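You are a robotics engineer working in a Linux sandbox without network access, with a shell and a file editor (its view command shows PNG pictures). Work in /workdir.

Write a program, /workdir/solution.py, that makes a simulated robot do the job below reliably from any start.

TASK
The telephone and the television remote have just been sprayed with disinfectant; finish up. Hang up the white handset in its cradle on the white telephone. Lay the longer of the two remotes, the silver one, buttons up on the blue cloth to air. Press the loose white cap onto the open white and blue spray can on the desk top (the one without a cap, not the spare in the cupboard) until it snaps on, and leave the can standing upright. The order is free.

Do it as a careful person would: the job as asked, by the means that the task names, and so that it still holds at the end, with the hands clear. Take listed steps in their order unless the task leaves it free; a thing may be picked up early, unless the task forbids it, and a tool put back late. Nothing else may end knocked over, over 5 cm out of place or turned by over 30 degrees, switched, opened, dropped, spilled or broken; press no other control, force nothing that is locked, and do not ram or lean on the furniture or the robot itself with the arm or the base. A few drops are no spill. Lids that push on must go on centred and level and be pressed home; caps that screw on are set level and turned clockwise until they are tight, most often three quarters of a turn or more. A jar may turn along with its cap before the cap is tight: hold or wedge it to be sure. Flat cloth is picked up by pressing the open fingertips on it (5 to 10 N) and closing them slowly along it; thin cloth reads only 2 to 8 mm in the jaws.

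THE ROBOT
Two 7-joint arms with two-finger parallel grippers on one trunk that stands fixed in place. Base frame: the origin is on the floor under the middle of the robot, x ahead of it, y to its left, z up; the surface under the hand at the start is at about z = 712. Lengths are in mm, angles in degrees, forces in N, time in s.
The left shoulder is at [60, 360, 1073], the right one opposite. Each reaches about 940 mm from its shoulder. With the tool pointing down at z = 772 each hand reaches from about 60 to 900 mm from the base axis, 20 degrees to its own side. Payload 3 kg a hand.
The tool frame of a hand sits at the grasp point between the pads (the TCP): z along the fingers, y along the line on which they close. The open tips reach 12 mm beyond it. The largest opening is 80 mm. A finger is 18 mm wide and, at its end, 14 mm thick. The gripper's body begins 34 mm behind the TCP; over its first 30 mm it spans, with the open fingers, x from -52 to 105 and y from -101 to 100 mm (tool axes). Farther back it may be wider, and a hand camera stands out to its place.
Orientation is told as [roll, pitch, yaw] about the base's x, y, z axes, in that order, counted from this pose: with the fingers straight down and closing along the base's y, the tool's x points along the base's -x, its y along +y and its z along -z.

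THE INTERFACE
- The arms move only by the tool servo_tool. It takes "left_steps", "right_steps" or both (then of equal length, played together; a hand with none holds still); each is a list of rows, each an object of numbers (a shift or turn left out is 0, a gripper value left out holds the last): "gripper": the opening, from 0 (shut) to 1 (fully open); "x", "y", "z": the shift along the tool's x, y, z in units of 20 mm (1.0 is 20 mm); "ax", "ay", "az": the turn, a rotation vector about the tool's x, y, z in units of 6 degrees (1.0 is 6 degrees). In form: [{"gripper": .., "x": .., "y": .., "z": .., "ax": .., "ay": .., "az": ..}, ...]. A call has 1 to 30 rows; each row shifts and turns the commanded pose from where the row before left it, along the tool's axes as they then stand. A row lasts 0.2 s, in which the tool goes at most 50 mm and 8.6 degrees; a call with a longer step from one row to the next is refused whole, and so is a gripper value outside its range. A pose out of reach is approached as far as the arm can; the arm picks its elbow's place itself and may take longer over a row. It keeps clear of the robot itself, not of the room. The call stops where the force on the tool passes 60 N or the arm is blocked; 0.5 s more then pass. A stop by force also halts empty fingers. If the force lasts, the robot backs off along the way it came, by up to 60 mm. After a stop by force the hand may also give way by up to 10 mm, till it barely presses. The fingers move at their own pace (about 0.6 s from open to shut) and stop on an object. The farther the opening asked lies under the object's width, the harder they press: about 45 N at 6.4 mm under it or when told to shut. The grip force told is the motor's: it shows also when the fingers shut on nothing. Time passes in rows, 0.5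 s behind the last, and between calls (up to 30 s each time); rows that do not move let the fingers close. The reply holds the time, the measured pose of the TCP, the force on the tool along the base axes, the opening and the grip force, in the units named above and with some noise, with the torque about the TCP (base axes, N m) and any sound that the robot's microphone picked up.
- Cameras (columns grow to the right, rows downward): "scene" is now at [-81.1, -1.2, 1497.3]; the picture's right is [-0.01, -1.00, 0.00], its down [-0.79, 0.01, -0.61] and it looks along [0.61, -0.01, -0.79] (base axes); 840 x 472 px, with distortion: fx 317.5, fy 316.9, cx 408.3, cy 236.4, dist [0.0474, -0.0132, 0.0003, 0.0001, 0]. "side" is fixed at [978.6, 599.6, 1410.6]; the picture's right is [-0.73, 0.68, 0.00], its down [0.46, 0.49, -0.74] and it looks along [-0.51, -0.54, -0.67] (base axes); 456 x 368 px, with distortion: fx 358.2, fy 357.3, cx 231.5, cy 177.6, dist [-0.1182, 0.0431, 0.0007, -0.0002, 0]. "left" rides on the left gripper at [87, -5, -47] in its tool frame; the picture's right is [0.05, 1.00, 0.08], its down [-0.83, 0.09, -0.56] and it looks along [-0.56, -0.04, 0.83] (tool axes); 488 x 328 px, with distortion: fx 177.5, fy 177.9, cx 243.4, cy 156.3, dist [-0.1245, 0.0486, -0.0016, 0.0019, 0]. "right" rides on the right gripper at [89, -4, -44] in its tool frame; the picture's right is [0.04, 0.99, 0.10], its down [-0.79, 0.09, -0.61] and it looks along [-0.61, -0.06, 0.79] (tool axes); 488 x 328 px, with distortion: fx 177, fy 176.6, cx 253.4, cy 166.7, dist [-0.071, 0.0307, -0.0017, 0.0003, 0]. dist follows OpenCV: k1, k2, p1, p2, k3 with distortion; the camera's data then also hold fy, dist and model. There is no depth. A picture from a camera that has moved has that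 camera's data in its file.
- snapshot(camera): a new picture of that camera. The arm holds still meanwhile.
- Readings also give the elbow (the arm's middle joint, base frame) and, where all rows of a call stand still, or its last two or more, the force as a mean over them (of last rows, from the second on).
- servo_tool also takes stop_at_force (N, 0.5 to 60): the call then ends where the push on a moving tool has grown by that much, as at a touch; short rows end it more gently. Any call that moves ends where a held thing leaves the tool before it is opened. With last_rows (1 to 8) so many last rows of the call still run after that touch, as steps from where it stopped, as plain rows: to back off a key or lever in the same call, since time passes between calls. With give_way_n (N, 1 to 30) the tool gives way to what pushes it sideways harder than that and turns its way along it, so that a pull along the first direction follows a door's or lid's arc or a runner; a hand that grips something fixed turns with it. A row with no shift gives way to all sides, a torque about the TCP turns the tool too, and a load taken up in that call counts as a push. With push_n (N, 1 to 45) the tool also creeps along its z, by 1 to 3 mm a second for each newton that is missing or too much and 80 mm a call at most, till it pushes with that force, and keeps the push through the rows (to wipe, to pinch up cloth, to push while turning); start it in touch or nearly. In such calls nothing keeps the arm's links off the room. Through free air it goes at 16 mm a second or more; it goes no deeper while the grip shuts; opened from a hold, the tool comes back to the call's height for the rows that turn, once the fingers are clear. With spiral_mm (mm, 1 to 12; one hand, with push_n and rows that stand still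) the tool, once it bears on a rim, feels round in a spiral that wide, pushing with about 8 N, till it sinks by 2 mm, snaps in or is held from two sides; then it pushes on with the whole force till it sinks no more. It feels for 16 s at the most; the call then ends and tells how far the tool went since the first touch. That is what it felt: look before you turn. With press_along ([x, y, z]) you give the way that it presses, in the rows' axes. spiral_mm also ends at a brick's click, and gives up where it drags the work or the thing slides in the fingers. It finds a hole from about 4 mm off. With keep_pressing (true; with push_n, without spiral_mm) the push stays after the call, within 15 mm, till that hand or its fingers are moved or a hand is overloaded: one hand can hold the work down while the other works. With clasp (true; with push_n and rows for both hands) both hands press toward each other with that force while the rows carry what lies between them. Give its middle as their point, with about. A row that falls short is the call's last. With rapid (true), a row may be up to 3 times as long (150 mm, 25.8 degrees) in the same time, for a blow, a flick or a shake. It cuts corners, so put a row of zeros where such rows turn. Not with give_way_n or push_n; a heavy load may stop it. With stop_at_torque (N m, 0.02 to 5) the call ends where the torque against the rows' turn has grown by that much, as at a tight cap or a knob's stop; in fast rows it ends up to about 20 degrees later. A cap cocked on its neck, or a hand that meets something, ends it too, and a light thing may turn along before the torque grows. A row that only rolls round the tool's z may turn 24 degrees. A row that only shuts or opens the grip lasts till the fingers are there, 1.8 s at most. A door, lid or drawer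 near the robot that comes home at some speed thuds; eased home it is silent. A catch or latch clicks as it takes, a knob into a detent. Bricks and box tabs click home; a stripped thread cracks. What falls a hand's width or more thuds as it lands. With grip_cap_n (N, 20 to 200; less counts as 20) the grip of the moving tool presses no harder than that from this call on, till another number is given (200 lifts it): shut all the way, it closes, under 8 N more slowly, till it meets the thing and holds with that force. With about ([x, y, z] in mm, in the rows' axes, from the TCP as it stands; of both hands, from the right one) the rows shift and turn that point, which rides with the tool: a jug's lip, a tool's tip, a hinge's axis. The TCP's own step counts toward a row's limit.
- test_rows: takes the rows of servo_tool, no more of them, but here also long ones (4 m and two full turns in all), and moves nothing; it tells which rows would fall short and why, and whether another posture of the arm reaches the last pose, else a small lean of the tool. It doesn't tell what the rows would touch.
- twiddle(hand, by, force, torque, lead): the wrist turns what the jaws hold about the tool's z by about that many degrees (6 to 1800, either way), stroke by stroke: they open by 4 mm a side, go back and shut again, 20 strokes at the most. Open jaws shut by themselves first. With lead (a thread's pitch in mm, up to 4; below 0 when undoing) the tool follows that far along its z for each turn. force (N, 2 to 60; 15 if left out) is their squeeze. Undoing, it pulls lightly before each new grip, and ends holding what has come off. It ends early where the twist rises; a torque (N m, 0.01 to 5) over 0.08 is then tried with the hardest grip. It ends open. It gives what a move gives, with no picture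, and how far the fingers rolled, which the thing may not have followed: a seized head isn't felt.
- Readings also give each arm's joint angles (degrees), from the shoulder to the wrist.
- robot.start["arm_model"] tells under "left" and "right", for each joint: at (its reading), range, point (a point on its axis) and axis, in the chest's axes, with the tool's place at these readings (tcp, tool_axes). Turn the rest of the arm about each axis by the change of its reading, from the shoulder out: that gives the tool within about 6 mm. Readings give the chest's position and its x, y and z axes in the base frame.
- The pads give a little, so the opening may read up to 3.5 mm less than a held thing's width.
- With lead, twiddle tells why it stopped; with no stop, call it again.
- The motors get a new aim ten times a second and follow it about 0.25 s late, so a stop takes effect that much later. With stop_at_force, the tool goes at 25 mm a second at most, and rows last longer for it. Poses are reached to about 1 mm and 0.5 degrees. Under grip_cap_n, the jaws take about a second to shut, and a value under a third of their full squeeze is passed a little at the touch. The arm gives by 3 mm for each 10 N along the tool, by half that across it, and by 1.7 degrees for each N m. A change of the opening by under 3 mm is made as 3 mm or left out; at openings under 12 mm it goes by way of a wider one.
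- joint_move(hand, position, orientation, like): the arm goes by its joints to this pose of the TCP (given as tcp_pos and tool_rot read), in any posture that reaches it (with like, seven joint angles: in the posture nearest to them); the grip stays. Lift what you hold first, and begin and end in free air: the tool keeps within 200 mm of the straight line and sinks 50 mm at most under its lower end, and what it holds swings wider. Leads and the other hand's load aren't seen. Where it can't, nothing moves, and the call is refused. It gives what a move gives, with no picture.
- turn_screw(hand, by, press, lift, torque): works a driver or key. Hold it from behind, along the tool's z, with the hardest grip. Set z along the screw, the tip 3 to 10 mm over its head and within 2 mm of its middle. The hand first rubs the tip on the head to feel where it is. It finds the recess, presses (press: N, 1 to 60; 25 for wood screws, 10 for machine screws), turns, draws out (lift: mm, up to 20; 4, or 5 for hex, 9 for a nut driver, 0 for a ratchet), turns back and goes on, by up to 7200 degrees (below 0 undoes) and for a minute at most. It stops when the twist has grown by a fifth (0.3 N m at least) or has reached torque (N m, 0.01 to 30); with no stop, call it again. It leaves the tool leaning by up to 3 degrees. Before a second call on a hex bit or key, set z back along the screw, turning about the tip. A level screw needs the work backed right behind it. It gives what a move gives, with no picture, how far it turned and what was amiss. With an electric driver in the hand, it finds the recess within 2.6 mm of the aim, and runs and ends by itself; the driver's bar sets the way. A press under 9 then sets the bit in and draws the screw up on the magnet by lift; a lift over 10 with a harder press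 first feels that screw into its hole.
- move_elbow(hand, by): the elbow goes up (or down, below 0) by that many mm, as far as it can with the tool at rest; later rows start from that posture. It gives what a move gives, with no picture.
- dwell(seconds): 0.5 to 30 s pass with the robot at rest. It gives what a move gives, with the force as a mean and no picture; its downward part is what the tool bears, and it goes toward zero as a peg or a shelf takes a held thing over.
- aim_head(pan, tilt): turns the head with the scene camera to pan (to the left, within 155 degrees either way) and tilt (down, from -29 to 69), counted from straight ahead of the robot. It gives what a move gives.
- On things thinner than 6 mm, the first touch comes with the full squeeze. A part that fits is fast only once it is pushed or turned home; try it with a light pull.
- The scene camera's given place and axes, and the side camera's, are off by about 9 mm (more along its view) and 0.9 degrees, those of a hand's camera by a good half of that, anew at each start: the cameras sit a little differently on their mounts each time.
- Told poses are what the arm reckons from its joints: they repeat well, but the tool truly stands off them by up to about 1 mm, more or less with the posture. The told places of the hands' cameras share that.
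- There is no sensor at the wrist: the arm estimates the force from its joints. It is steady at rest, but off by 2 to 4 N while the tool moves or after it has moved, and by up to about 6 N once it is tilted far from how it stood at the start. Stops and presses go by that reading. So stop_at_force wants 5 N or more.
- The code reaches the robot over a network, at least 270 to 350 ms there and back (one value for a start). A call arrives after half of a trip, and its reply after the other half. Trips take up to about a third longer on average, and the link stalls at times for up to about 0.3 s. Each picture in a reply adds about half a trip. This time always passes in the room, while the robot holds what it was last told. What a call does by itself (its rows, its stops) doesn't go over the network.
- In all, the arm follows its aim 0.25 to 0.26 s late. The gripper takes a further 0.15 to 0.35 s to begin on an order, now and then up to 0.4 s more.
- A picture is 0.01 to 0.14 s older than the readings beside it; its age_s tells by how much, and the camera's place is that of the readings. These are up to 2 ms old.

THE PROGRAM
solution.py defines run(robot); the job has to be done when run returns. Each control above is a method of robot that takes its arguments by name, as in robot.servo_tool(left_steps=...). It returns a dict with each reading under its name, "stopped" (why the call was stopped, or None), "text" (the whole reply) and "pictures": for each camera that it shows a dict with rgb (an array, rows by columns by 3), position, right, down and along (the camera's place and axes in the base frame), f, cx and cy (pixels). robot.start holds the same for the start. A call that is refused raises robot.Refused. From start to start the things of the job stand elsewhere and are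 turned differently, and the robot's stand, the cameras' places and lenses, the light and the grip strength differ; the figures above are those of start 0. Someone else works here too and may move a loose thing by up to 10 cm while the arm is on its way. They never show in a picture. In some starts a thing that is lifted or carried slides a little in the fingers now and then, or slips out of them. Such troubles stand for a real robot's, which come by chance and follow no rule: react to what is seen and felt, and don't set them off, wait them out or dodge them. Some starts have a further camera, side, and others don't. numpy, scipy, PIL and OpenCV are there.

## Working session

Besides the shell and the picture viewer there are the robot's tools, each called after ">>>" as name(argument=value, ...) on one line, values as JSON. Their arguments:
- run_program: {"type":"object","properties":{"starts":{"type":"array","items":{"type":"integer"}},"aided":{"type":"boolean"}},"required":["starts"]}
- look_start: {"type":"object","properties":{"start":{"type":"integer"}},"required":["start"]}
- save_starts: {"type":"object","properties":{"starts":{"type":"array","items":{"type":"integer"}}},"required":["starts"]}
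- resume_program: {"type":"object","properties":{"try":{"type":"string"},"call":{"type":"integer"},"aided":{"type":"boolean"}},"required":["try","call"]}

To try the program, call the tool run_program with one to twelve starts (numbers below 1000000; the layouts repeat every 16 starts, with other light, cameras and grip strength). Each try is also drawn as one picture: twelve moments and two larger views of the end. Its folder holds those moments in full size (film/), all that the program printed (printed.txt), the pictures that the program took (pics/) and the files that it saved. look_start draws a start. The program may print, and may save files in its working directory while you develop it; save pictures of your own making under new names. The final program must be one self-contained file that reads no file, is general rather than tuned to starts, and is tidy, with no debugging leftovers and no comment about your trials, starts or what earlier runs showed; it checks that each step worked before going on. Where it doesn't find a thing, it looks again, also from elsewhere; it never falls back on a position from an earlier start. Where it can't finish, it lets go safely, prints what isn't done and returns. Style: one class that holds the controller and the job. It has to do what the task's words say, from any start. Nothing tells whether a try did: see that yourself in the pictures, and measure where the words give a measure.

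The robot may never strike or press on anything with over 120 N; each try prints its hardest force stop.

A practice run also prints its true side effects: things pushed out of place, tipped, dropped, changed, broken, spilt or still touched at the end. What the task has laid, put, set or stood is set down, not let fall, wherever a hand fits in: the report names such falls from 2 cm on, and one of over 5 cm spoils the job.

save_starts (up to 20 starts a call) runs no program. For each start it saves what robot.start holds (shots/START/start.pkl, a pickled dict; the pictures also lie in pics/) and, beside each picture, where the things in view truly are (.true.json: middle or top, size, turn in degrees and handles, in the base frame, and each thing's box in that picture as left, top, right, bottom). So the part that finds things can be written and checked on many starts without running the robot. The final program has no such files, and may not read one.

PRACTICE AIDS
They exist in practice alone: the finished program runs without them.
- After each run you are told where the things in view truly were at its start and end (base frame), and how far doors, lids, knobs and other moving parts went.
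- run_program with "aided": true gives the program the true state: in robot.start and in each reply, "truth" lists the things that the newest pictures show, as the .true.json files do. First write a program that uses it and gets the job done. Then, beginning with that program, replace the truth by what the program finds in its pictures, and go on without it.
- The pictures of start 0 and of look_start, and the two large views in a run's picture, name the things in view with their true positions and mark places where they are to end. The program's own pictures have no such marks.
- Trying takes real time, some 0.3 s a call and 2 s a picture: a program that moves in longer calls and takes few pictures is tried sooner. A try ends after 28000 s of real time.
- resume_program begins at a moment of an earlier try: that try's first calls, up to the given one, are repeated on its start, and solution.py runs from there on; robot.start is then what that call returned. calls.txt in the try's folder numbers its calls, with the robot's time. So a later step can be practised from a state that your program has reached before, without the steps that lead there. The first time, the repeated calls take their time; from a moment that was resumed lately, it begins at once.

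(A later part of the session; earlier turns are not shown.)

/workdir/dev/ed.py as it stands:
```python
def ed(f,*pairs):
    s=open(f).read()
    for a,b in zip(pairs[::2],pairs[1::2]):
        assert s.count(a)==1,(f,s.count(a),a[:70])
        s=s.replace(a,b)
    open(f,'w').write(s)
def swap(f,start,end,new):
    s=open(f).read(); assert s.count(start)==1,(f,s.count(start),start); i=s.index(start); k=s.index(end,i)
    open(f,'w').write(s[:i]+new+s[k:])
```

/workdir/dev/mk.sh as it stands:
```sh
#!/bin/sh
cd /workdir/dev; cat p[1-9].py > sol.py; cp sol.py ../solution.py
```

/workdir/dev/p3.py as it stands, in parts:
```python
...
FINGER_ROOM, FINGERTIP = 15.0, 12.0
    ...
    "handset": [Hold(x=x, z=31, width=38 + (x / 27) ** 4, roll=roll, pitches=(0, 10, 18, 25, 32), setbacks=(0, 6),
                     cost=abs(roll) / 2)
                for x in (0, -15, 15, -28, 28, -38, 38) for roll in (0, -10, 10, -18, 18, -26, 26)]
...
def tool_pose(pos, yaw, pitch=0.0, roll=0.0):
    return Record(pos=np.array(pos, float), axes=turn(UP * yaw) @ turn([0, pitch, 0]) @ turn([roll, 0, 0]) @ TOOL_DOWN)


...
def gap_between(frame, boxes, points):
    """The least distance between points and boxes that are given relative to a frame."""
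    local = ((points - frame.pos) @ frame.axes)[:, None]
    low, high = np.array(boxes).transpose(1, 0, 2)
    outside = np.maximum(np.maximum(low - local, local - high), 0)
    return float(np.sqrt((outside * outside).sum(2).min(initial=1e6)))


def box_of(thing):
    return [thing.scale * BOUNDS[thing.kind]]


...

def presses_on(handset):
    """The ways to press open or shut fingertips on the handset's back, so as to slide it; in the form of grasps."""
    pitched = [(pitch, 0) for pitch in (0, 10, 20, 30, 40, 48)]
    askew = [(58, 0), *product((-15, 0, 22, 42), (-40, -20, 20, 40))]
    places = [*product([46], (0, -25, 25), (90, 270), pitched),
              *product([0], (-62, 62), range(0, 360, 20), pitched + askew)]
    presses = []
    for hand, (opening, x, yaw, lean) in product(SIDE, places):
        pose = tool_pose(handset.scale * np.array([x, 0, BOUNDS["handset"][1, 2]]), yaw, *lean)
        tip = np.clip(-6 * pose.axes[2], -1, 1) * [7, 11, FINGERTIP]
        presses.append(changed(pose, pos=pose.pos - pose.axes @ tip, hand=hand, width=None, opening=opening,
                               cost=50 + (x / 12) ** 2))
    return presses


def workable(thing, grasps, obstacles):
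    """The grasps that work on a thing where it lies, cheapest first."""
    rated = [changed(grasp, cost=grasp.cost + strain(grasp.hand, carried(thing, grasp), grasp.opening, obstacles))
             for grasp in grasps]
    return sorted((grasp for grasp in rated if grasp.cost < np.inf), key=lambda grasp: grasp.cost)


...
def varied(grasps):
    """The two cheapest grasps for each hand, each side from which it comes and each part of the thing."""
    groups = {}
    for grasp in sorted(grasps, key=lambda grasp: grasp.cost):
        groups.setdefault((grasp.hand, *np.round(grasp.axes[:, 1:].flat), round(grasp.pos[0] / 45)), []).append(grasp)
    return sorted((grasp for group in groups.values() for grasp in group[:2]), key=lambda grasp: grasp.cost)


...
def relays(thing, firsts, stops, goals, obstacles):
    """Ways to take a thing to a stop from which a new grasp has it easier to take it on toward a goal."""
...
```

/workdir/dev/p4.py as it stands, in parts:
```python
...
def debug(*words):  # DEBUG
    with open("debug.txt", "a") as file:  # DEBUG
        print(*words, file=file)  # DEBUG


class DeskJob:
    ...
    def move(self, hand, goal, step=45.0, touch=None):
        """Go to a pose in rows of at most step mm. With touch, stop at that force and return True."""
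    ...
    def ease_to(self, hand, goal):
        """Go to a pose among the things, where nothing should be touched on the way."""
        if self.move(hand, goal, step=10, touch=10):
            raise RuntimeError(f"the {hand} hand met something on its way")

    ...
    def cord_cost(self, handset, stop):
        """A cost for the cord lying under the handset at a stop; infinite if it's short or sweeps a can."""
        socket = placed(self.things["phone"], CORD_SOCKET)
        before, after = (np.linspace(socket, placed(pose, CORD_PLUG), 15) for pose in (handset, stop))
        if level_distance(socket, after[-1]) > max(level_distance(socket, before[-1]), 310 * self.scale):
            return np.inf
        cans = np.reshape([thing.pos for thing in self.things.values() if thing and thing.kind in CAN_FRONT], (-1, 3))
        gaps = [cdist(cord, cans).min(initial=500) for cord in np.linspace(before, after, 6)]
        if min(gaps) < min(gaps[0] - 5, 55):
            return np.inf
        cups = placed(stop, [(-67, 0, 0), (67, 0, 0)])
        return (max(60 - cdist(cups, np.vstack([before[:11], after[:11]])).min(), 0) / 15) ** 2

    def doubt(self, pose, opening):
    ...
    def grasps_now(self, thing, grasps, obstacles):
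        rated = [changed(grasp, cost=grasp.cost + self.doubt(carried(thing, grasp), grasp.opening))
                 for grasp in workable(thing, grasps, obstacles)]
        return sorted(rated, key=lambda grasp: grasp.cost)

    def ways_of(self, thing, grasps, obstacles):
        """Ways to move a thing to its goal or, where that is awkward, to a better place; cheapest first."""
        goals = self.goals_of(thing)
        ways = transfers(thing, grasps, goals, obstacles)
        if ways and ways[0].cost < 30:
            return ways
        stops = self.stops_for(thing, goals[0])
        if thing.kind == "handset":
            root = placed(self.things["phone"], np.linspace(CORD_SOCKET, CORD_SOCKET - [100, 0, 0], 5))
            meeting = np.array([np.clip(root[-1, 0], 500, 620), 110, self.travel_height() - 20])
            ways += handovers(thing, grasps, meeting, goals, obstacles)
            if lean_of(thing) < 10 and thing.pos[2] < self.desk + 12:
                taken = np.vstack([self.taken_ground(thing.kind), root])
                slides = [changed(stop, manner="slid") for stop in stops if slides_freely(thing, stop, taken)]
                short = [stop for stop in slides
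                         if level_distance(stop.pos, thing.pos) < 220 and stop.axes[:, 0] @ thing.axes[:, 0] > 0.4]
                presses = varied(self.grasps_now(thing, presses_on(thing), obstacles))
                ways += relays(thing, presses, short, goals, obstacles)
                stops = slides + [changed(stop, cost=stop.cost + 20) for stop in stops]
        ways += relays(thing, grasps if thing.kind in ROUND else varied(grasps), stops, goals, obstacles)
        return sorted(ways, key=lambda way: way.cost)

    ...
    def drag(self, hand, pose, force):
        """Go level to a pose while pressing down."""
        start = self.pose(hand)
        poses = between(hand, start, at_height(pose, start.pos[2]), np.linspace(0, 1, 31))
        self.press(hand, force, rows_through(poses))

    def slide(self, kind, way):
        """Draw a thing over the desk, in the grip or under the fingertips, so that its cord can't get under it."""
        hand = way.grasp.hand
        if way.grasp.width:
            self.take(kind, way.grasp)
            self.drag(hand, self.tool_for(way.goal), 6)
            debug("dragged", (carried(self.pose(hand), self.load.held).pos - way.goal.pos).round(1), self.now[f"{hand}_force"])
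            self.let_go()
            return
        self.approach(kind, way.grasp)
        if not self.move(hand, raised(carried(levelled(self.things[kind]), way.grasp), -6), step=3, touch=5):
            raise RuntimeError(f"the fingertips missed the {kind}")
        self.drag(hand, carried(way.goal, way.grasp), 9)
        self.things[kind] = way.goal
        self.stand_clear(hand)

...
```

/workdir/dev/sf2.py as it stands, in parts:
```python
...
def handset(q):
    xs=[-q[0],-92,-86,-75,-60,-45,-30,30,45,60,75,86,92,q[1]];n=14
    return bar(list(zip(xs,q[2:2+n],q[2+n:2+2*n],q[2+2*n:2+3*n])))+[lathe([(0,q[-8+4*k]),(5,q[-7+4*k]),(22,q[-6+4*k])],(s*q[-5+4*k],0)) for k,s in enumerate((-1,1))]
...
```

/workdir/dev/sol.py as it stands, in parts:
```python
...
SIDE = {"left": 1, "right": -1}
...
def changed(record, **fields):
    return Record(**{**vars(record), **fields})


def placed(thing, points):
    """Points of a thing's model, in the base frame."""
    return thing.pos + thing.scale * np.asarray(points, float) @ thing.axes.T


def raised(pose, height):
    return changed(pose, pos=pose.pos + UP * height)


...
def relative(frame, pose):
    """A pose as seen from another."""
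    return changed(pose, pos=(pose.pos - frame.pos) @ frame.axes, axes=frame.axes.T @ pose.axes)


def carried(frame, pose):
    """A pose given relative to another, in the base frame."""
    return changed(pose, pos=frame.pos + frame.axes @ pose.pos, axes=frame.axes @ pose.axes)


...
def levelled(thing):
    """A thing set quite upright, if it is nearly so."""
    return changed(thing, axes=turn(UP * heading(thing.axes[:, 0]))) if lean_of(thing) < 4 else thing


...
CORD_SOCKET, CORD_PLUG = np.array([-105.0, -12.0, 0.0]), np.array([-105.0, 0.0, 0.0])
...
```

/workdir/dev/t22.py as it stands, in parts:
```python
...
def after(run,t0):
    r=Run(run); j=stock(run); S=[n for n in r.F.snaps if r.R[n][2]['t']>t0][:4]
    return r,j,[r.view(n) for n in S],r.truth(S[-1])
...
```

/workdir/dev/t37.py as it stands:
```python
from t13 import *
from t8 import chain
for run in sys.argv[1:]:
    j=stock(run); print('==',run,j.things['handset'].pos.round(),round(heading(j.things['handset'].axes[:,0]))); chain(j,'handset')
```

>>> run_program(starts=[7,12], aided=true)

```text
start 7: the program ran to its end; ended at 249 s after 109 calls; force stops 0; side effects: tv remote lies mostly off the cloth; picture: runs/034_start7/film.png
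truly, at the start (base frame, mm): telephone handset middle [743.0, -84.0, 805.0], turned -35.0 degrees; telephone cradle top [768.0, 200.0, 817.0], turned -88.0 degrees; television remote middle [442.0, -341.0, 794.0], turned -156.0 degrees; blue screen cloth middle [462.0, 22.0, 786.0], its own corners [[542.0, 108.0, 786.0], [381.0, 101.0, 785.0], [388.0, -57.0, 785.0], [546.0, -51.0, 785.0]], 100% lying open; disinfectant spray can middle [796.0, -264.0, 869.0], turned -69.0 degrees; disinfectant spray button middle [796.0, -264.0, 967.0], slid to -0.0 (shut 0.0, open 3.0); green fogger cap middle [548.0, -131.0, 920.0], turned 171.0 degrees; telephone redial key middle [717.0, 129.0, 819.0], slid to -0.0 (shut 0.0, open 2.0); telephone flash key middle [719.0, 96.0, 819.0], slid to -0.0 (shut 0.0, open 2.0); black cleaner cap middle [544.0, -613.0, 954.0], turned 177.0 degrees; telephone star key middle [746.0, 135.0, 819.0], slid to -0.0 (shut 0.0, open 2.0); telephone number zero key middle [747.0, 113.0, 819.0], slid to -0.0 (shut 0.0, open 2.0); telephone hash key middle [748.0, 92.0, 819.0], slid to -0.0 (shut 0.0, open 2.0); television remote last channel button middle [499.0, -316.0, 807.0], slid to -0.0 (shut 0.0, open 1.0); telephone number seven key middle [767.0, 135.0, 819.0], slid to -0.0 (shut 0.0, open 2.0); coiled handset cord middle [618.0, -23.0, 791.0]
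truly, at the end (base frame, mm): telephone handset middle [766.0, 197.0, 840.0], turned -87.0 degrees; telephone cradle top [768.0, 200.0, 817.0], turned -88.0 degrees; television remote middle [442.0, -341.0, 794.0], turned -156.0 degrees; blue screen cloth middle [462.0, 22.0, 785.0], its own corners [[542.0, 108.0, 786.0], [382.0, 101.0, 785.0], [388.0, -57.0, 785.0], [546.0, -51.0, 785.0]], 100% lying open; disinfectant spray can middle [796.0, -264.0, 869.0], turned -69.0 degrees; black cleaner cap middle [544.0, -613.0, 954.0], turned 177.0 degrees; stereo power button middle [555.0, 597.0, 875.0], slid to -0.0 (shut 0.0, open 2.0); stereo tuning knob middle [569.0, 657.0, 886.0], turned to 0.0 degrees (shut 0.0, open 270.0); black screen cleaner can middle [544.0, -613.0, 862.0], turned 177.0 degrees; stereo source button middle [588.0, 598.0, 875.0], slid to -0.0 (shut 0.0, open 2.0); television remote power button middle [365.0, -390.0, 807.0], slid to -0.0 (shut 0.0, open 1.0); television remote volume up button middle [387.0, -378.0, 807.0], slid to -0.0 (shut 0.0, open 1.0); television remote mute button middle [355.0, -367.0, 807.0], slid to -0.0 (shut 0.0, open 1.0); television remote volume down button middle [405.0, -370.0, 807.0], slid to -0.0 (shut 0.0, open 1.0); television remote channel up button middle [378.0, -357.0, 807.0], slid to -0.0 (shut 0.0, open 1.0); television remote channel down button middle [396.0, -349.0, 807.0], slid to -0.0 (shut 0.0, open 1.0)
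truly, parts that move: disinfectant spray button slides from 0 (shut) to 3 (open) mm: -0 at the start, -0 to -0 on the way, -0 at the end; telephone redial key slides from 0 (shut) to 2 (open) mm: -0 at the start, -0 to -0 on the way, -0 at the end; telephone flash key slides from 0 (shut) to 2 (open) mm: -0 at the start, -0 to -0 on the way, -0 at the end; telephone star key slides from 0 (shut) to 2 (open) mm: -0 at the start, -0 to -0 on the way, -0 at the end; telephone number zero key slides from 0 (shut) to 2 (open) mm: -0 at the start, -0 to -0 on the way, -0 at the end; telephone hash key slides from 0 (shut) to 2 (open) mm: -0 at the start, -0 to -0 on the way, -0 at the end; television remote last channel button slides from 0 (shut) to 1 (open) mm: -0 at the start, -0 to -0 on the way, -0 at the end; telephone number seven key slides from 0 (shut) to 2 (open) mm: -0 at the start, -0 to -0 on the way, -0 at the end
handset True

start 12: the program ran to its end; ended at 350 s after 162 calls; force stops 0; side effects: tv remote lies mostly off the cloth; picture: runs/034_start12/film.png
truly, at the start (base frame, mm): telephone handset middle [843.0, 89.0, 799.0], turned 128.0 degrees; telephone cradle top [944.0, 336.0, 812.0], turned -95.0 degrees; television remote middle [555.0, -198.0, 788.0], turned 180.0 degrees; blue screen cloth middle [619.0, 196.0, 780.0], its own corners [[708.0, 271.0, 780.0], [548.0, 284.0, 779.0], [536.0, 125.0, 779.0], [694.0, 113.0, 779.0]], 100% lying open; disinfectant spray can middle [892.0, -122.0, 864.0], turned 79.0 degrees; black cleaner cap middle [626.0, -445.0, 949.0], turned 170.0 degrees; television remote volume down button middle [510.0, -209.0, 801.0], slid to -0.0 (shut 0.0, open 1.0); television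 remote volume up button middle [490.0, -209.0, 801.0], slid to -0.0 (shut 0.0, open 1.0); television remote channel down button middle [510.0, -186.0, 801.0], slid to -0.0 (shut 0.0, open 1.0); television remote channel up button middle [491.0, -186.0, 801.0], slid to -0.0 (shut 0.0, open 1.0); television remote number one button middle [535.0, -212.0, 801.0], slid to -0.0 (shut 0.0, open 1.0); television remote number two button middle [535.0, -198.0, 801.0], slid to -0.0 (shut 0.0, open 1.0); television remote number three button middle [536.0, -183.0, 801.0], slid to -0.0 (shut 0.0, open 1.0); television remote power button middle [465.0, -210.0, 801.0], slid to -0.0 (shut 0.0, open 1.0); television remote mute button middle [466.0, -185.0, 801.0], slid to -0.0 (shut 0.0, open 1.0); television remote number four button middle [555.0, -212.0, 801.0], slid to -0.0 (shut 0.0, open 1.0)
truly, at the end (base frame, mm): telephone handset middle [940.0, 337.0, 835.0], turned -95.0 degrees; telephone cradle top [944.0, 336.0, 812.0], turned -95.0 degrees; television remote middle [555.0, -198.0, 788.0], turned 180.0 degrees; blue screen cloth middle [619.0, 196.0, 780.0], its own corners [[705.0, 273.0, 780.0], [548.0, 283.0, 779.0], [536.0, 126.0, 780.0], [694.0, 114.0, 779.0]], 99% lying open; disinfectant spray can middle [892.0, -122.0, 864.0], turned 79.0 degrees; black cleaner cap middle [626.0, -445.0, 949.0], turned 170.0 degrees; keyboard tick key middle [363.0, -597.0, 707.0], slid to -0.0 (shut 0.0, open 4.0); keyboard one key middle [361.0, -617.0, 707.0], slid to -0.0 (shut 0.0, open 4.0); keyboard tab key middle [343.0, -599.0, 705.0], slid to -0.0 (shut 0.0, open 4.0); keyboard q key middle [340.0, -624.0, 705.0], slid to -0.0 (shut 0.0, open 4.0); keyboard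 esc key middle [389.0, -600.0, 708.0], slid to -0.0 (shut 0.0, open 4.0); keyboard two key middle [358.0, -636.0, 707.0], slid to -0.0 (shut 0.0, open 4.0); keyboard caps key middle [323.0, -599.0, 704.0], slid to -0.0 (shut 0.0, open 4.0); keyboard f one key middle [384.0, -640.0, 708.0], slid to -0.0 (shut 0.0, open 4.0); keyboard w key middle [337.0, -644.0, 705.0], slid to -0.0 (shut 0.0, open 4.0); keyboard a key middle [319.0, -626.0, 704.0], slid to -0.0 (shut 0.0, open 4.0)
truly, parts that move: television remote volume down button slides from 0 (shut) to 1 (open) mm: -0 at the start, -0 to -0 on the way, -0 at the end; television remote volume up button slides from 0 (shut) to 1 (open) mm: -0 at the start, -0 to -0 on the way, -0 at the end; television remote channel down button slides from 0 (shut) to 1 (open) mm: -0 at the start, -0 to -0 on the way, -0 at the end; television remote channel up button slides from 0 (shut) to 1 (open) mm: -0 at the start, -0 to -0 on the way, -0 at the end; television remote number one button slides from 0 (shut) to 1 (open) mm: -0 at the start, -0 to -0 on the way, -0 at the end; television remote number two button slides from 0 (shut) to 1 (open) mm: -0 at the start, -0 to -0 on the way, -0 at the end; television remote number three button slides from 0 (shut) to 1 (open) mm: -0 at the start, -0 to -0 on the way, -0 at the end; television remote power button slides from 0 (shut) to 1 (open) mm: -0 at the start, -0 to -0 on the way, -0 at the end
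handset True
```

```bash
cd /workdir && for s in 7 12; do echo == $s; tail -n +10 runs/034_start$s/debug.txt | grep -v "^carry\|^run-up\|^eased\|^follow" | sed 's/  */ /g' | cut -c1-125; done
```

```text
== 7
plan handset - left set cost 43 at [16. 0. 34.] 42 [-125. 0. 26.] [-178. 0. 26.] to [769. 199. 817.] 2 0 phone 655 639
in place? 107.3 handset [ -25. -282. -34.6] 0.0 set() None
take handset 40.3 41.7 47.6 [-0.2 -0. 0.1]
load 170.7 [ 0.9 -0. 2.4] [ 0. 0.5 -0. ] 0.78 0.78
load 179.3 [ 0.1 -0.9 3.1] [ 0. 0.4 -0.5] 0.77 0.74
load 190.4 [ 2.3 0.2 -0.6] [0. 0.4 0.8] 0.61 0.61
load 195.3 [ 1.3 -0.6 -0.7] [-0. -0.3 0.1] 0.51 0.5
touch 202.6 handset True [0.9 0.2 3.4] [1.1, 1.2, -0.2]
put 204.1 handset [0.9 0.1 2.8] [-0.9, 0.8, 4.5]
press 10 [781.6 199.6 857.8] [0.6, 0.6, 7.5]
press 15 [781.7 199.6 857.7] [-1.4, 1.0, 12.8]
heard 208.9 click
press more [782.1 199.6 857.9] [0.2, 1.8, 0.5]
in place? 242.0 handset [-0.9 -1.8 0.8] 0.3 {'handset'} None
== 12
plan handset - left set cost 100 at [ 0. 0. 34.] 42 [-142. 0. 18.] [-2. 0. 18.] to [661. 357. 778.] -2 0 None 694 518
in place? 105.2 handset [-103.3 -248.8 -35.3] 1.6 set() None
take handset 41.2 41.7 23.3 [-0.9 -0.2 0.6]
load 162.4 [1.2 0.2 0. ] [ 0. 0.1 -0.1] 0.85 0.84
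load 169.2 [-0.1 0.3 -0.1] [-0. 0.1 0.1] 0.94 0.94
load 172.9 [ 0.2 -0.2 -0.2] [-0. -0. 0.] 0.97 0.97
touch 178.9 handset True [ 0. 0.1 -1.1] [-1.2, -0.2, -0.3]
put 180.4 handset [ 0.3 0.1 -1.2] [-2.6, -0.2, 6.4]
in place? 213.7 handset [-283.3 20.7 -35.2] 0.3 set() None
plan handset - left set cost 18 at [-31. 0. 34.] 43 [-182. 32. 0.] [-185. 32. 0.] to [944. 336. 813.] -5 0 phone 408 676
in place? 221.7 handset [-283.3 20.7 -35.2] 0.3 set() None
take handset 43.6 43.0 23.1 [-0.1 -0.3 0.2]
load 272.8 [-0.9 0.2 2.3] [-0. 0.4 -0.3] 0.76 0.76
load 280.9 [0. 0.2 0.2] [-0. -0.3 -0.1] 0.79 0.79
load 291.7 [-0. 0.2 -0. ] [-0. 0.1 -0. ] 0.75 0.75
load 296.4 [ 0.2 -0.1 -0.2] [-0. -0.3 0.1] 0.62 0.61
heard 303.5 click
touch 303.5 handset True [ 0.5 -0.4 -2. ] [-0.8, -1.9, 0.3]
put 304.9 handset [-0.6 -0. -2.1] [-1.0, -2.9, 4.7]
find handset [([941.7, 336.9, 815.2], 2, 0.68, 0.43), ([933.9, 248.4, 798.2], 96, 0.5, 0.41), ([934.1, 248.3, 798.0], 96, 0.4
in place? 338.0 handset [-2. 0.3 0. ] 0.4 {'handset'} None
```

```bash
cd /workdir/dev && python - <<'E'
from ed import *
ed('p3.py','cost=abs(roll) / 2)','cost=(roll / 6) ** 2 + 5 * bool(roll))')
swap('p3.py','def presses_on(','def workable(','''def presses_on(handset, side):
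    """The ways to press open or shut fingertips on one side of the handset's back, in the form of grasps."""
    pitched = [(pitch, 0) for pitch in (0, 10, 20, 30, 40, 48, 55)]
    askew = list(product((-15, 0, 22, 42), (-40, -20, 20, 40)))
    places = [*product([46], (0, -25, 25), [13], (90, 270), pitched),
              *product([0], (-62, 62), [16], range(0, 360, 20), pitched + askew)]
    presses = []
    for hand, (opening, x, y, yaw, lean) in product(SIDE, places):
        pose = tool_pose(handset.scale * np.array([x, side * y, 41.5]), yaw, *lean)
        tip = np.clip([0, -2 * side, -6] @ pose.axes, -1, 1) * [7, 11, FINGERTIP]
        presses.append(changed(pose, pos=pose.pos - pose.axes @ tip, hand=hand, width=None, opening=opening,
                               cost=50 + (x / 12) ** 2))
    return presses


''')
ed('p4.py','''                presses = varied(self.grasps_now(thing, presses_on(thing), obstacles))
                ways += relays(thing, presses, short, goals, obstacles)
''','''                for side in (1, -1):
                    presses = varied(self.grasps_now(thing, presses_on(thing, side), obstacles))
                    ahead = [stop for stop in short if side * relative(thing, stop).pos[1] < 0]
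                    ways += relays(thing, presses, ahead, goals, obstacles)
''','''        if not self.move(hand, raised(carried(levelled(self.things[kind]), way.grasp), -6), step=3, touch=5):
            raise RuntimeError(f"the fingertips missed the {kind}")
        self.drag(hand, carried(way.goal, way.grasp), 9)
''','''        start, end = (raised(carried(levelled(pose), way.grasp), -12) for pose in (self.things[kind], way.goal))
        if self.move(hand, start, step=3, touch=5):
            self.drag(hand, end, 9)
        else:
            self.ease_to(hand, end)
        debug("pressed along", (self.pose(hand).pos - end.pos).round(1), self.now[f"{hand}_force"])
''','''        """A cost for the cord lying under the handset at a stop; infinite if it's short or sweeps a can."""
        socket = placed(self.things["phone"], CORD_SOCKET)
''','''        """A cost for the cord being squeezed by the handset at a stop; infinite if it's short or sweeps a can."""
        phone = self.things["phone"]
        socket = placed(phone, CORD_SOCKET)
''','''        return (max(60 - cdist(cups, np.vstack([before[:11], after[:11]])).min(), 0) / 15) ** 2
''','''        room = gap_between(phone, box_of(phone), placed(stop, [1.3 * CORD_PLUG]))
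        return ((max(60 - cdist(cups, np.vstack([before[:11], after[:11]])).min(), 0) / 15) ** 2
                + (max(35 - room, 0) / 8) ** 2)
''')
E
sh mk.sh; (timeout 500 python t37.py 014_start2 014_start4 014_start3 > /tmp/a.txt 2>&1 &) ; timeout 500 python t37.py 015_start8 015_start12 015_start9 2>&1 | cut -c1-150; sleep 10; cut -c1-150 /tmp/a.txt
```

```text
== 015_start8 [ 840. -149.  801.] -104
right slid cost 176 at [63. 24. 62.] None [176.   0. -20.] [196.   0. -20.] to [750.  31. 801.] -84 0 None 698 697
right slid cost 189 at [65. 26. 62.] None [156.   0. -20.] [176.   0. -20.] to [780.  31. 801.] -84 0 None 678 704
right slid cost 194 at [67. 24. 62.] None [116. -15. -20.] [156. -15. -20.] to [750.  31. 801.] -64 0 None 663 712
right slid cost 197 at [76. 30. 59.] None [196.   0.   0.] [216.   0.   0.] to [750.   1. 801.] -84 0 None 712 694
right slid cost 204 at [63. 24. 62.] None [176.   0. -20.] [176.   0. -20.] to [780.  31. 801.] -104 0 None 698 679
right slid cost 206 at [65. 26. 62.] None [156.   0. -20.] [196.   0. -20.] to [750.   1. 801.] -64 0 None 678 712
right slid cost 209 at [68. 25. 63.] None [176.   0. -40.] [196.   0. -40.] to [780. -29. 801.] -84 0 None 691 713
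left set cost 45 at [-49.   0.  39.] 49 [-84. -12.  -0.] [ -1. -12.  -0.] to [898. 290. 838.] -1 0 phone 684 663
   13.4 s
== 015_start12 [840.  88. 777.] -142
left set cost 104 at [ 0.  0. 34.] 42 [-142.    0.   18.] [-2.  0. 18.] to [660. 358. 777.] -2 0 None 694 518
left set cost 18 at [-31.   0.  34.] 43 [-182.   32.    0.] [-185.   32.    0.] to [944. 337. 812.] -5 0 phone 408 676
   13.5 s
== 015_start9 [808. -55. 770.] -136
right slid cost 63 at [30.  0. 33.] 42 [44.  0.  0.] [144.   0.   0.] to [748. -55. 770.] -36 0 None 695 683
left set cost 17 at [-16.   0.  33.] 41 [-216.   10.   -0.] [-183.   10.    0.] to [869. 236. 804.] -3 0 phone 670 681
   13.8 s
== 014_start2 [932. 155. 778.] 75
left slid cost 129 at [  0. -10.  59.] None [-195.   48.    0.] [-155.   48.    0.] to [812. 245. 776.] 115 0 None 712 590
left set cost 8 at [ 0.  0. 34.] 42 [-65.   0.   0.] [-179.    0.    0.] to [693. 113. 811.] 1 0 phone 675 592
== 014_start4 [ 878. -161.  793.] -61
right slid cost 78 at [-42.   0.  34.] 46 [119.   0. -10.] [139.   0. -10.] to [698. -11. 794.] -41 0 None 712 595
left set cost 2 at [ 0.  0. 34.] 42 [-41.   0.   0.] [5. 0. 0.] to [798. 206. 829.] 5 0 phone 651 666
   9.8 s
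== 014_start3 [ 770. -162.  710.] -14
right slid cost 36 at [ 0.  0. 31.] 38 [-14.   0.   0.] [6. 0. 0.] to [620.  78. 711.] 6 0 None 661 635
left set cost 3 at [ 0.  0. 31.] 38 [6. 0. 0.] [1. 0. 0.] to [670. 325. 744.] 1 0 phone 553 531
   22.7 s
```

```bash
cd /workdir && sh dev/mk.sh && grep -c "pressed along" solution.py
```

```text
1
```

>>> run_program(starts=[162,168,164,184])

```text
start 162: the program ran to its end; ended at 817 s after 413 calls; force stops 0; side effects: none; picture: runs/035_start162/film.png
truly, at the start (base frame, mm): telephone handset middle [929.0, 161.0, 801.0], turned -13.0 degrees; telephone cradle top [692.0, 112.0, 811.0], turned -89.0 degrees; television remote middle [369.0, -447.0, 788.0], turned -159.0 degrees; blue screen cloth middle [385.0, -58.0, 779.0], its own corners [[465.0, 26.0, 780.0], [306.0, 22.0, 779.0], [309.0, -136.0, 779.0], [467.0, -133.0, 779.0]], 100% lying open; disinfectant spray can middle [722.0, -346.0, 863.0], turned -108.0 degrees; green fogger cap middle [448.0, -231.0, 913.0], turned -139.0 degrees; telephone redial key middle [640.0, 43.0, 813.0], slid to -0.0 (shut 0.0, open 2.0); telephone flash key middle [641.0, 10.0, 813.0], slid to -0.0 (shut 0.0, open 2.0); telephone star key middle [669.0, 48.0, 813.0], slid to -0.0 (shut 0.0, open 2.0); telephone number zero key middle [670.0, 27.0, 813.0], slid to -0.0 (shut 0.0, open 2.0); telephone number seven key middle [690.0, 49.0, 813.0], slid to -0.0 (shut 0.0, open 2.0); telephone hash key middle [670.0, 6.0, 813.0], slid to -0.0 (shut 0.0, open 2.0); telephone number eight key middle [690.0, 27.0, 813.0], slid to -0.0 (shut 0.0, open 2.0); telephone number four key middle [711.0, 49.0, 813.0], slid to -0.0 (shut 0.0, open 2.0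); telephone number nine key middle [691.0, 6.0, 813.0], slid to -0.0 (shut 0.0, open 2.0); disinfectant spray button middle [722.0, -346.0, 960.0], slid to -0.0 (shut 0.0, open 3.0)
truly, at the end (base frame, mm): telephone handset middle [689.0, 113.0, 834.0], turned -89.0 degrees; telephone cradle top [692.0, 112.0, 811.0], turned -89.0 degrees; television remote middle [368.0, -45.0, 793.0], turned 165.0 degrees; blue screen cloth middle [383.0, -57.0, 779.0], its own corners [[454.0, 29.0, 779.0], [305.0, 22.0, 779.0], [309.0, -135.0, 779.0], [467.0, -130.0, 779.0]], 98% lying open; disinfectant spray can middle [723.0, -347.0, 863.0], turned -108.0 degrees; black cleaner cap middle [453.0, -691.0, 948.0], turned 176.0 degrees; stereo tuning knob middle [503.0, 572.0, 880.0], turned to 0.0 degrees (shut 0.0, open 270.0); stereo power button middle [488.0, 512.0, 869.0], slid to -0.0 (shut 0.0, open 2.0); black screen cleaner can middle [453.0, -691.0, 855.0], turned 176.0 degrees; stereo source button middle [521.0, 513.0, 869.0], slid to -0.0 (shut 0.0, open 2.0); card case lid middle [455.0, -574.0, 787.0], turned to -0.0 degrees (shut 0.0, open 115.0); metal card case middle [456.0, -575.0, 781.0], turned -127.0 degrees; black memory stick middle [494.0, -674.0, 781.0], turned -177.0 degrees; stereo disc lid middle [624.0, 527.0, 870.0], turned to -0.0 degrees (shut 0.0, open 100.0); music disc middle [624.0, 536.0, 860.0], turned -149.0 degrees; stereo middle [626.0, 543.0, 940.0], turned 1.0 degrees
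truly, parts that move: telephone redial key slides from 0 (shut) to 2 (open) mm: -0 at the start, -0 to -0 on the way, -0 at the end; telephone flash key slides from 0 (shut) to 2 (open) mm: -0 at the start, -0 to -0 on the way, -0 at the end; telephone star key slides from 0 (shut) to 2 (open) mm: -0 at the start, -0 to -0 on the way, -0 at the end; telephone number zero key slides from 0 (shut) to 2 (open) mm: -0 at the start, -0 to -0 on the way, -0 at the end; telephone number seven key slides from 0 (shut) to 2 (open) mm: -0 at the start, -0 to -0 on the way, -0 at the end; telephone hash key slides from 0 (shut) to 2 (open) mm: -0 at the start, -0 to -0 on the way, -0 at the end; telephone number eight key slides from 0 (shut) to 2 (open) mm: -0 at the start, -0 to -0 on the way, -0 at the end; telephone number four key slides from 0 (shut) to 2 (open) mm: -0 at the start, -0 to -0 on the way, -0 at the end
Trouble: the remote slipped out of the fingers
Trouble: the right hand did not get where it was sent
Trouble: the remote slipped out of the fingers
All done.

start 168: the program ran to its end; ended at 932 s after 433 calls; force stops 0; side effects: handset tipped; handset was dropped, not set down; picture: runs/035_start168/film.png
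truly, at the start (base frame, mm): telephone handset middle [840.0, -147.0, 826.0], turned 166.0 degrees; telephone cradle top [898.0, 290.0, 838.0], turned -91.0 degrees; television remote middle [548.0, -255.0, 814.0], turned -159.0 degrees; blue screen cloth middle [573.0, 124.0, 806.0], its own corners [[659.0, 207.0, 806.0], [494.0, 209.0, 805.0], [492.0, 45.0, 805.0], [655.0, 43.0, 805.0]], 100% lying open; disinfectant spray can middle [725.0, -180.0, 892.0], turned -172.0 degrees; disinfectant spray button middle [725.0, -180.0, 993.0], slid to -0.0 (shut 0.0, open 3.0); television remote volume up button middle [489.0, -289.0, 828.0], slid to -0.0 (shut 0.0, open 2.0); television remote volume down button middle [508.0, -282.0, 828.0], slid to -0.0 (shut 0.0, open 2.0); television remote channel up button middle [481.0, -267.0, 828.0], slid to -0.0 (shut 0.0, open 2.0); television remote channel down button middle [500.0, -260.0, 828.0], slid to -0.0 (shut 0.0, open 2.0); television remote power button middle [465.0, -299.0, 828.0], slid to -0.0 (shut 0.0, open 2.0); television remote mute button middle [456.0, -275.0, 828.0], slid to -0.0 (shut 0.0, open 2.0); television remote number three button middle [523.0, -248.0, 828.0], slid to -0.0 (shut 0.0, open 2.0); black cleaner cap middle [623.0, -535.0, 980.0], turned 174.0 degrees; green fogger cap middle [651.0, -47.0, 944.0], turned -114.0 degrees; television remote last channel button middle [608.0, -232.0, 828.0], slid to -0.0 (shut 0.0, open 2.0)
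truly, at the end (base frame, mm): telephone handset middle [819.0, -59.0, 830.0], turned 151.0 degrees; telephone cradle top [898.0, 290.0, 838.0], turned -91.0 degrees; television remote middle [579.0, 128.0, 820.0], turned -135.0 degrees; blue screen cloth middle [573.0, 124.0, 805.0], its own corners [[659.0, 207.0, 805.0], [494.0, 209.0, 805.0], [491.0, 46.0, 805.0], [655.0, 44.0, 805.0]], 100% lying open; disinfectant spray can middle [723.0, -182.0, 892.0], turned -172.0 degrees; black cleaner cap middle [623.0, -535.0, 980.0], turned 174.0 degrees; black screen cleaner can middle [623.0, -535.0, 884.0], turned 174.0 degrees; keyboard tick key middle [363.0, -709.0, 730.0], slid to -0.0 (shut 0.0, open 4.0); keyboard tab key middle [342.0, -713.0, 729.0], slid to -0.0 (shut 0.0, open 4.0); keyboard esc key middle [390.0, -710.0, 732.0], slid to -0.0 (shut 0.0, open 4.0); keyboard caps key middle [322.0, -714.0, 727.0], slid to -0.0 (shut 0.0, open 4.0); keyboard one key middle [362.0, -729.0, 730.0], slid to -0.0 (shut 0.0, open 4.0); keyboard shift key middle [301.0, -718.0, 726.0], slid to -0.0 (shut 0.0, open 4.0); keyboard control key middle [281.0, -706.0, 724.0], slid to -0.0 (shut 0.0, open 4.0); keyboard q key middle [341.0, -738.0, 729.0], slid to -0.0 (shut 0.0, open 4.0); keyboard a key middle [320.0, -742.0, 727.0], slid to -0.0 (shut 0.0, open 4.0)
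truly, parts that move: disinfectant spray button slides from 0 (shut) to 3 (open) mm: -0 at the start, -0 to -0 on the way, -0 at the end; television remote volume up button slides from 0 (shut) to 2 (open) mm: -0 at the start, -0 to -0 on the way, -0 at the end; television remote volume down button slides from 0 (shut) to 2 (open) mm: -0 at the start, -0 to -0 on the way, -0 at the end; television remote channel up button slides from 0 (shut) to 2 (open) mm: -0 at the start, -0 to -0 on the way, -0 at the end; television remote channel down button slides from 0 (shut) to 2 (open) mm: -0 at the start, -0 to -0 on the way, -0 at the end; television remote power button slides from 0 (shut) to 2 (open) mm: -0 at the start, -0 to -0 on the way, -0 at the end; television remote mute button slides from 0 (shut) to 2 (open) mm: -0 at the start, -0 to -0 on the way, -0 at the end; television remote number three button slides from 0 (shut) to 2 (open) mm: -0 at the start, -0 to -0 on the way, -0 at the end
Trouble: the handset slipped out of the fingers
Trouble: neither hand has a free way to move the handset
Trouble: neither hand has a free way to move the handset
Trouble: neither hand has a free way to move the handset
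Trouble: neither hand has a free way to move the handset
Trouble: neither hand has a free way to move the handset
Trouble: neither hand has a free way to move the handset
Trouble: neither hand has a free way to move the handset
Not done: hanging up the handset

start 164: the program ran to its end; ended at 557 s after 264 calls; force stops 0; side effects: none; picture: runs/035_start164/film.png
truly, at the start (base frame, mm): telephone handset middle [877.0, -158.0, 815.0], turned -151.0 degrees; telephone cradle top [798.0, 206.0, 828.0], turned -85.0 degrees; television remote middle [478.0, -511.0, 804.0], turned 87.0 degrees; blue screen cloth middle [500.0, 15.0, 796.0], its own corners [[576.0, 104.0, 796.0], [416.0, 90.0, 795.0], [429.0, -69.0, 795.0], [588.0, -55.0, 795.0]], 100% lying open; disinfectant spray can middle [666.0, -313.0, 880.0], turned -82.0 degrees; green fogger cap middle [579.0, -147.0, 931.0], turned -170.0 degrees; green fogger can middle [579.0, -147.0, 861.0], turned -170.0 degrees; white spray cap middle [453.0, -144.0, 816.0], turned -161.0 degrees; disinfectant spray button middle [666.0, -313.0, 978.0], slid to -0.0 (shut 0.0, open 3.0); coiled handset cord middle [707.0, 59.0, 802.0]; stereo remote stop button middle [467.0, -217.0, 814.0], slid to -0.0 (shut 0.0, open 1.0); stereo remote next track button middle [488.0, -221.0, 814.0], slid to -0.0 (shut 0.0, open 1.0); stereo remote power button middle [443.0, -223.0, 814.0], slid to -0.0 (shut 0.0, open 1.0); telephone flash key middle [753.0, 100.0, 829.0], slid to -0.0 (shut 0.0, open 2.0); stereo remote play button middle [464.0, -238.0, 814.0], slid to -0.0 (shut 0.0, open 1.0); stereo remote back button middle [484.0, -241.0, 814.0], slid to -0.0 (shut 0.0, open 1.0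)
truly, at the end (base frame, mm): telephone handset middle [796.0, 206.0, 851.0], turned -85.0 degrees; telephone cradle top [798.0, 206.0, 828.0], turned -85.0 degrees; television remote middle [501.0, 11.0, 810.0], turned 49.0 degrees; blue screen cloth middle [500.0, 15.0, 796.0], its own corners [[576.0, 106.0, 795.0], [415.0, 91.0, 796.0], [428.0, -70.0, 795.0], [588.0, -54.0, 795.0]], 100% lying open; disinfectant spray can middle [667.0, -314.0, 880.0], turned -80.0 degrees; black cleaner cap middle [612.0, -616.0, 965.0], turned 180.0 degrees; stereo power button middle [565.0, 594.0, 886.0], slid to -0.0 (shut 0.0, open 2.0); stereo tuning knob middle [577.0, 655.0, 897.0], turned to 0.0 degrees (shut 0.0, open 270.0); stereo source button middle [599.0, 597.0, 886.0], slid to -0.0 (shut 0.0, open 2.0); black screen cleaner can middle [612.0, -616.0, 872.0], turned 180.0 degrees
truly, parts that move: disinfectant spray button slides from 0 (shut) to 3 (open) mm: -0 at the start, -0 to -0 on the way, -0 at the end; stereo remote stop button slides from 0 (shut) to 1 (open) mm: -0 at the start, -0 to -0 on the way, -0 at the end; stereo remote next track button slides from 0 (shut) to 1 (open) mm: -0 at the start, -0 to -0 on the way, -0 at the end; stereo remote power button slides from 0 (shut) to 1 (open) mm: -0 at the start, -0 to -0 on the way, -0 at the end; telephone flash key slides from 0 (shut) to 2 (open) mm: -0 at the start, -0 to -0 on the way, -0 at the end; stereo remote play button slides from 0 (shut) to 1 (open) mm: -0 at the start, -0 to -0 on the way, -0 at the end; stereo remote back button slides from 0 (shut) to 1 (open) mm: -0 at the start, -0 to -0 on the way, -0 at the end; stereo power button slides from 0 (shut) to 2 (open) mm: -0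 at the start, -0 to -0 on the way, -0 at the end
All done.

start 184: the program ran to its end; ended at 1145 s after 519 calls; force stops 0; side effects: none; picture: runs/035_start184/film.png
truly, at the start (base frame, mm): telephone handset middle [840.0, -147.0, 826.0], turned 166.0 degrees; telephone cradle top [897.0, 290.0, 838.0], turned -91.0 degrees; television remote middle [548.0, -255.0, 814.0], turned -159.0 degrees; blue screen cloth middle [573.0, 124.0, 806.0], its own corners [[659.0, 208.0, 806.0], [494.0, 210.0, 805.0], [492.0, 46.0, 805.0], [655.0, 44.0, 805.0]], 100% lying open; disinfectant spray can middle [725.0, -180.0, 892.0], turned -172.0 degrees; disinfectant spray button middle [725.0, -180.0, 993.0], slid to -0.0 (shut 0.0, open 3.0); black cleaner cap middle [623.0, -534.0, 980.0], turned 174.0 degrees; television remote number four button middle [553.0, -268.0, 828.0], slid to -0.0 (shut 0.0, open 2.0); television remote number one button middle [534.0, -276.0, 828.0], slid to -0.0 (shut 0.0, open 2.0); television remote number five button middle [548.0, -255.0, 828.0], slid to -0.0 (shut 0.0, open 2.0); television remote last channel button middle [608.0, -232.0, 828.0], slid to -0.0 (shut 0.0, open 2.0); green fogger cap middle [651.0, -47.0, 944.0], turned -114.0 degrees; television remote number two button middle [528.0, -262.0, 828.0], slid to -0.0 (shut 0.0, open 2.0); television remote number six button middle [542.0, -241.0, 828.0], slid to -0.0 (shut 0.0, open 2.0); television remote volume down button middle [508.0, -282.0, 828.0], slid to -0.0 (shut 0.0, open 2.0); television remote number three button middle [523.0, -248.0, 828.0], slid to -0.0 (shut 0.0, open 2.0)
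truly, at the end (base frame, mm): telephone handset middle [896.0, 290.0, 862.0], turned -92.0 degrees; telephone cradle top [897.0, 290.0, 838.0], turned -91.0 degrees; television remote middle [581.0, 117.0, 820.0], turned 135.0 degrees; blue screen cloth middle [573.0, 124.0, 805.0], its own corners [[659.0, 204.0, 805.0], [493.0, 209.0, 805.0], [492.0, 46.0, 805.0], [656.0, 45.0, 804.0]], 99% lying open; disinfectant spray can middle [726.0, -179.0, 892.0], turned -172.0 degrees; black cleaner cap middle [623.0, -534.0, 980.0], turned 174.0 degrees; black screen cleaner can middle [623.0, -534.0, 884.0], turned 174.0 degrees; keyboard tick key middle [363.0, -709.0, 730.0], slid to -0.0 (shut 0.0, open 4.0); keyboard esc key middle [390.0, -710.0, 732.0], slid to -0.0 (shut 0.0, open 4.0); keyboard tab key middle [343.0, -712.0, 729.0], slid to -0.0 (shut 0.0, open 4.0); keyboard caps key middle [322.0, -714.0, 727.0], slid to -0.0 (shut 0.0, open 4.0); keyboard one key middle [362.0, -729.0, 730.0], slid to -0.0 (shut 0.0, open 4.0); keyboard shift key middle [301.0, -718.0, 726.0], slid to -0.0 (shut 0.0, open 4.0); keyboard control key middle [282.0, -706.0, 724.0], slid to -0.0 (shut 0.0, open 4.0); keyboard q key middle [341.0, -738.0, 729.0], slid to -0.0 (shut 0.0, open 4.0); keyboard a key middle [320.0, -742.0, 727.0], slid to -0.0 (shut 0.0, open 4.0)
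truly, parts that move: disinfectant spray button slides from 0 (shut) to 3 (open) mm: -0 at the start, -0 to -0 on the way, -0 at the end; television remote number four button slides from 0 (shut) to 2 (open) mm: -0 at the start, -0 to -0 on the way, -0 at the end; television remote number one button slides from 0 (shut) to 2 (open) mm: -0 at the start, -0 to -0 on the way, -0 at the end; television remote number five button slides from 0 (shut) to 2 (open) mm: -0 at the start, -0 to -0 on the way, -0 at the end; television remote last channel button slides from 0 (shut) to 2 (open) mm: -0 at the start, -0 to -0 on the way, -0 at the end; television remote number two button slides from 0 (shut) to 2 (open) mm: -0 at the start, -0 to -0 on the way, -0 at the end; television remote number six button slides from 0 (shut) to 2 (open) mm: -0 at the start, -0 to -0 on the way, -0 at the end; television remote volume down button slides from 0 (shut) to 2 (open) mm: -0 at the start, -0 to -0 on the way, -0 at the end
Trouble: the handset slipped out of the fingers
Trouble: the remote slipped out of the fingers
All done.
```

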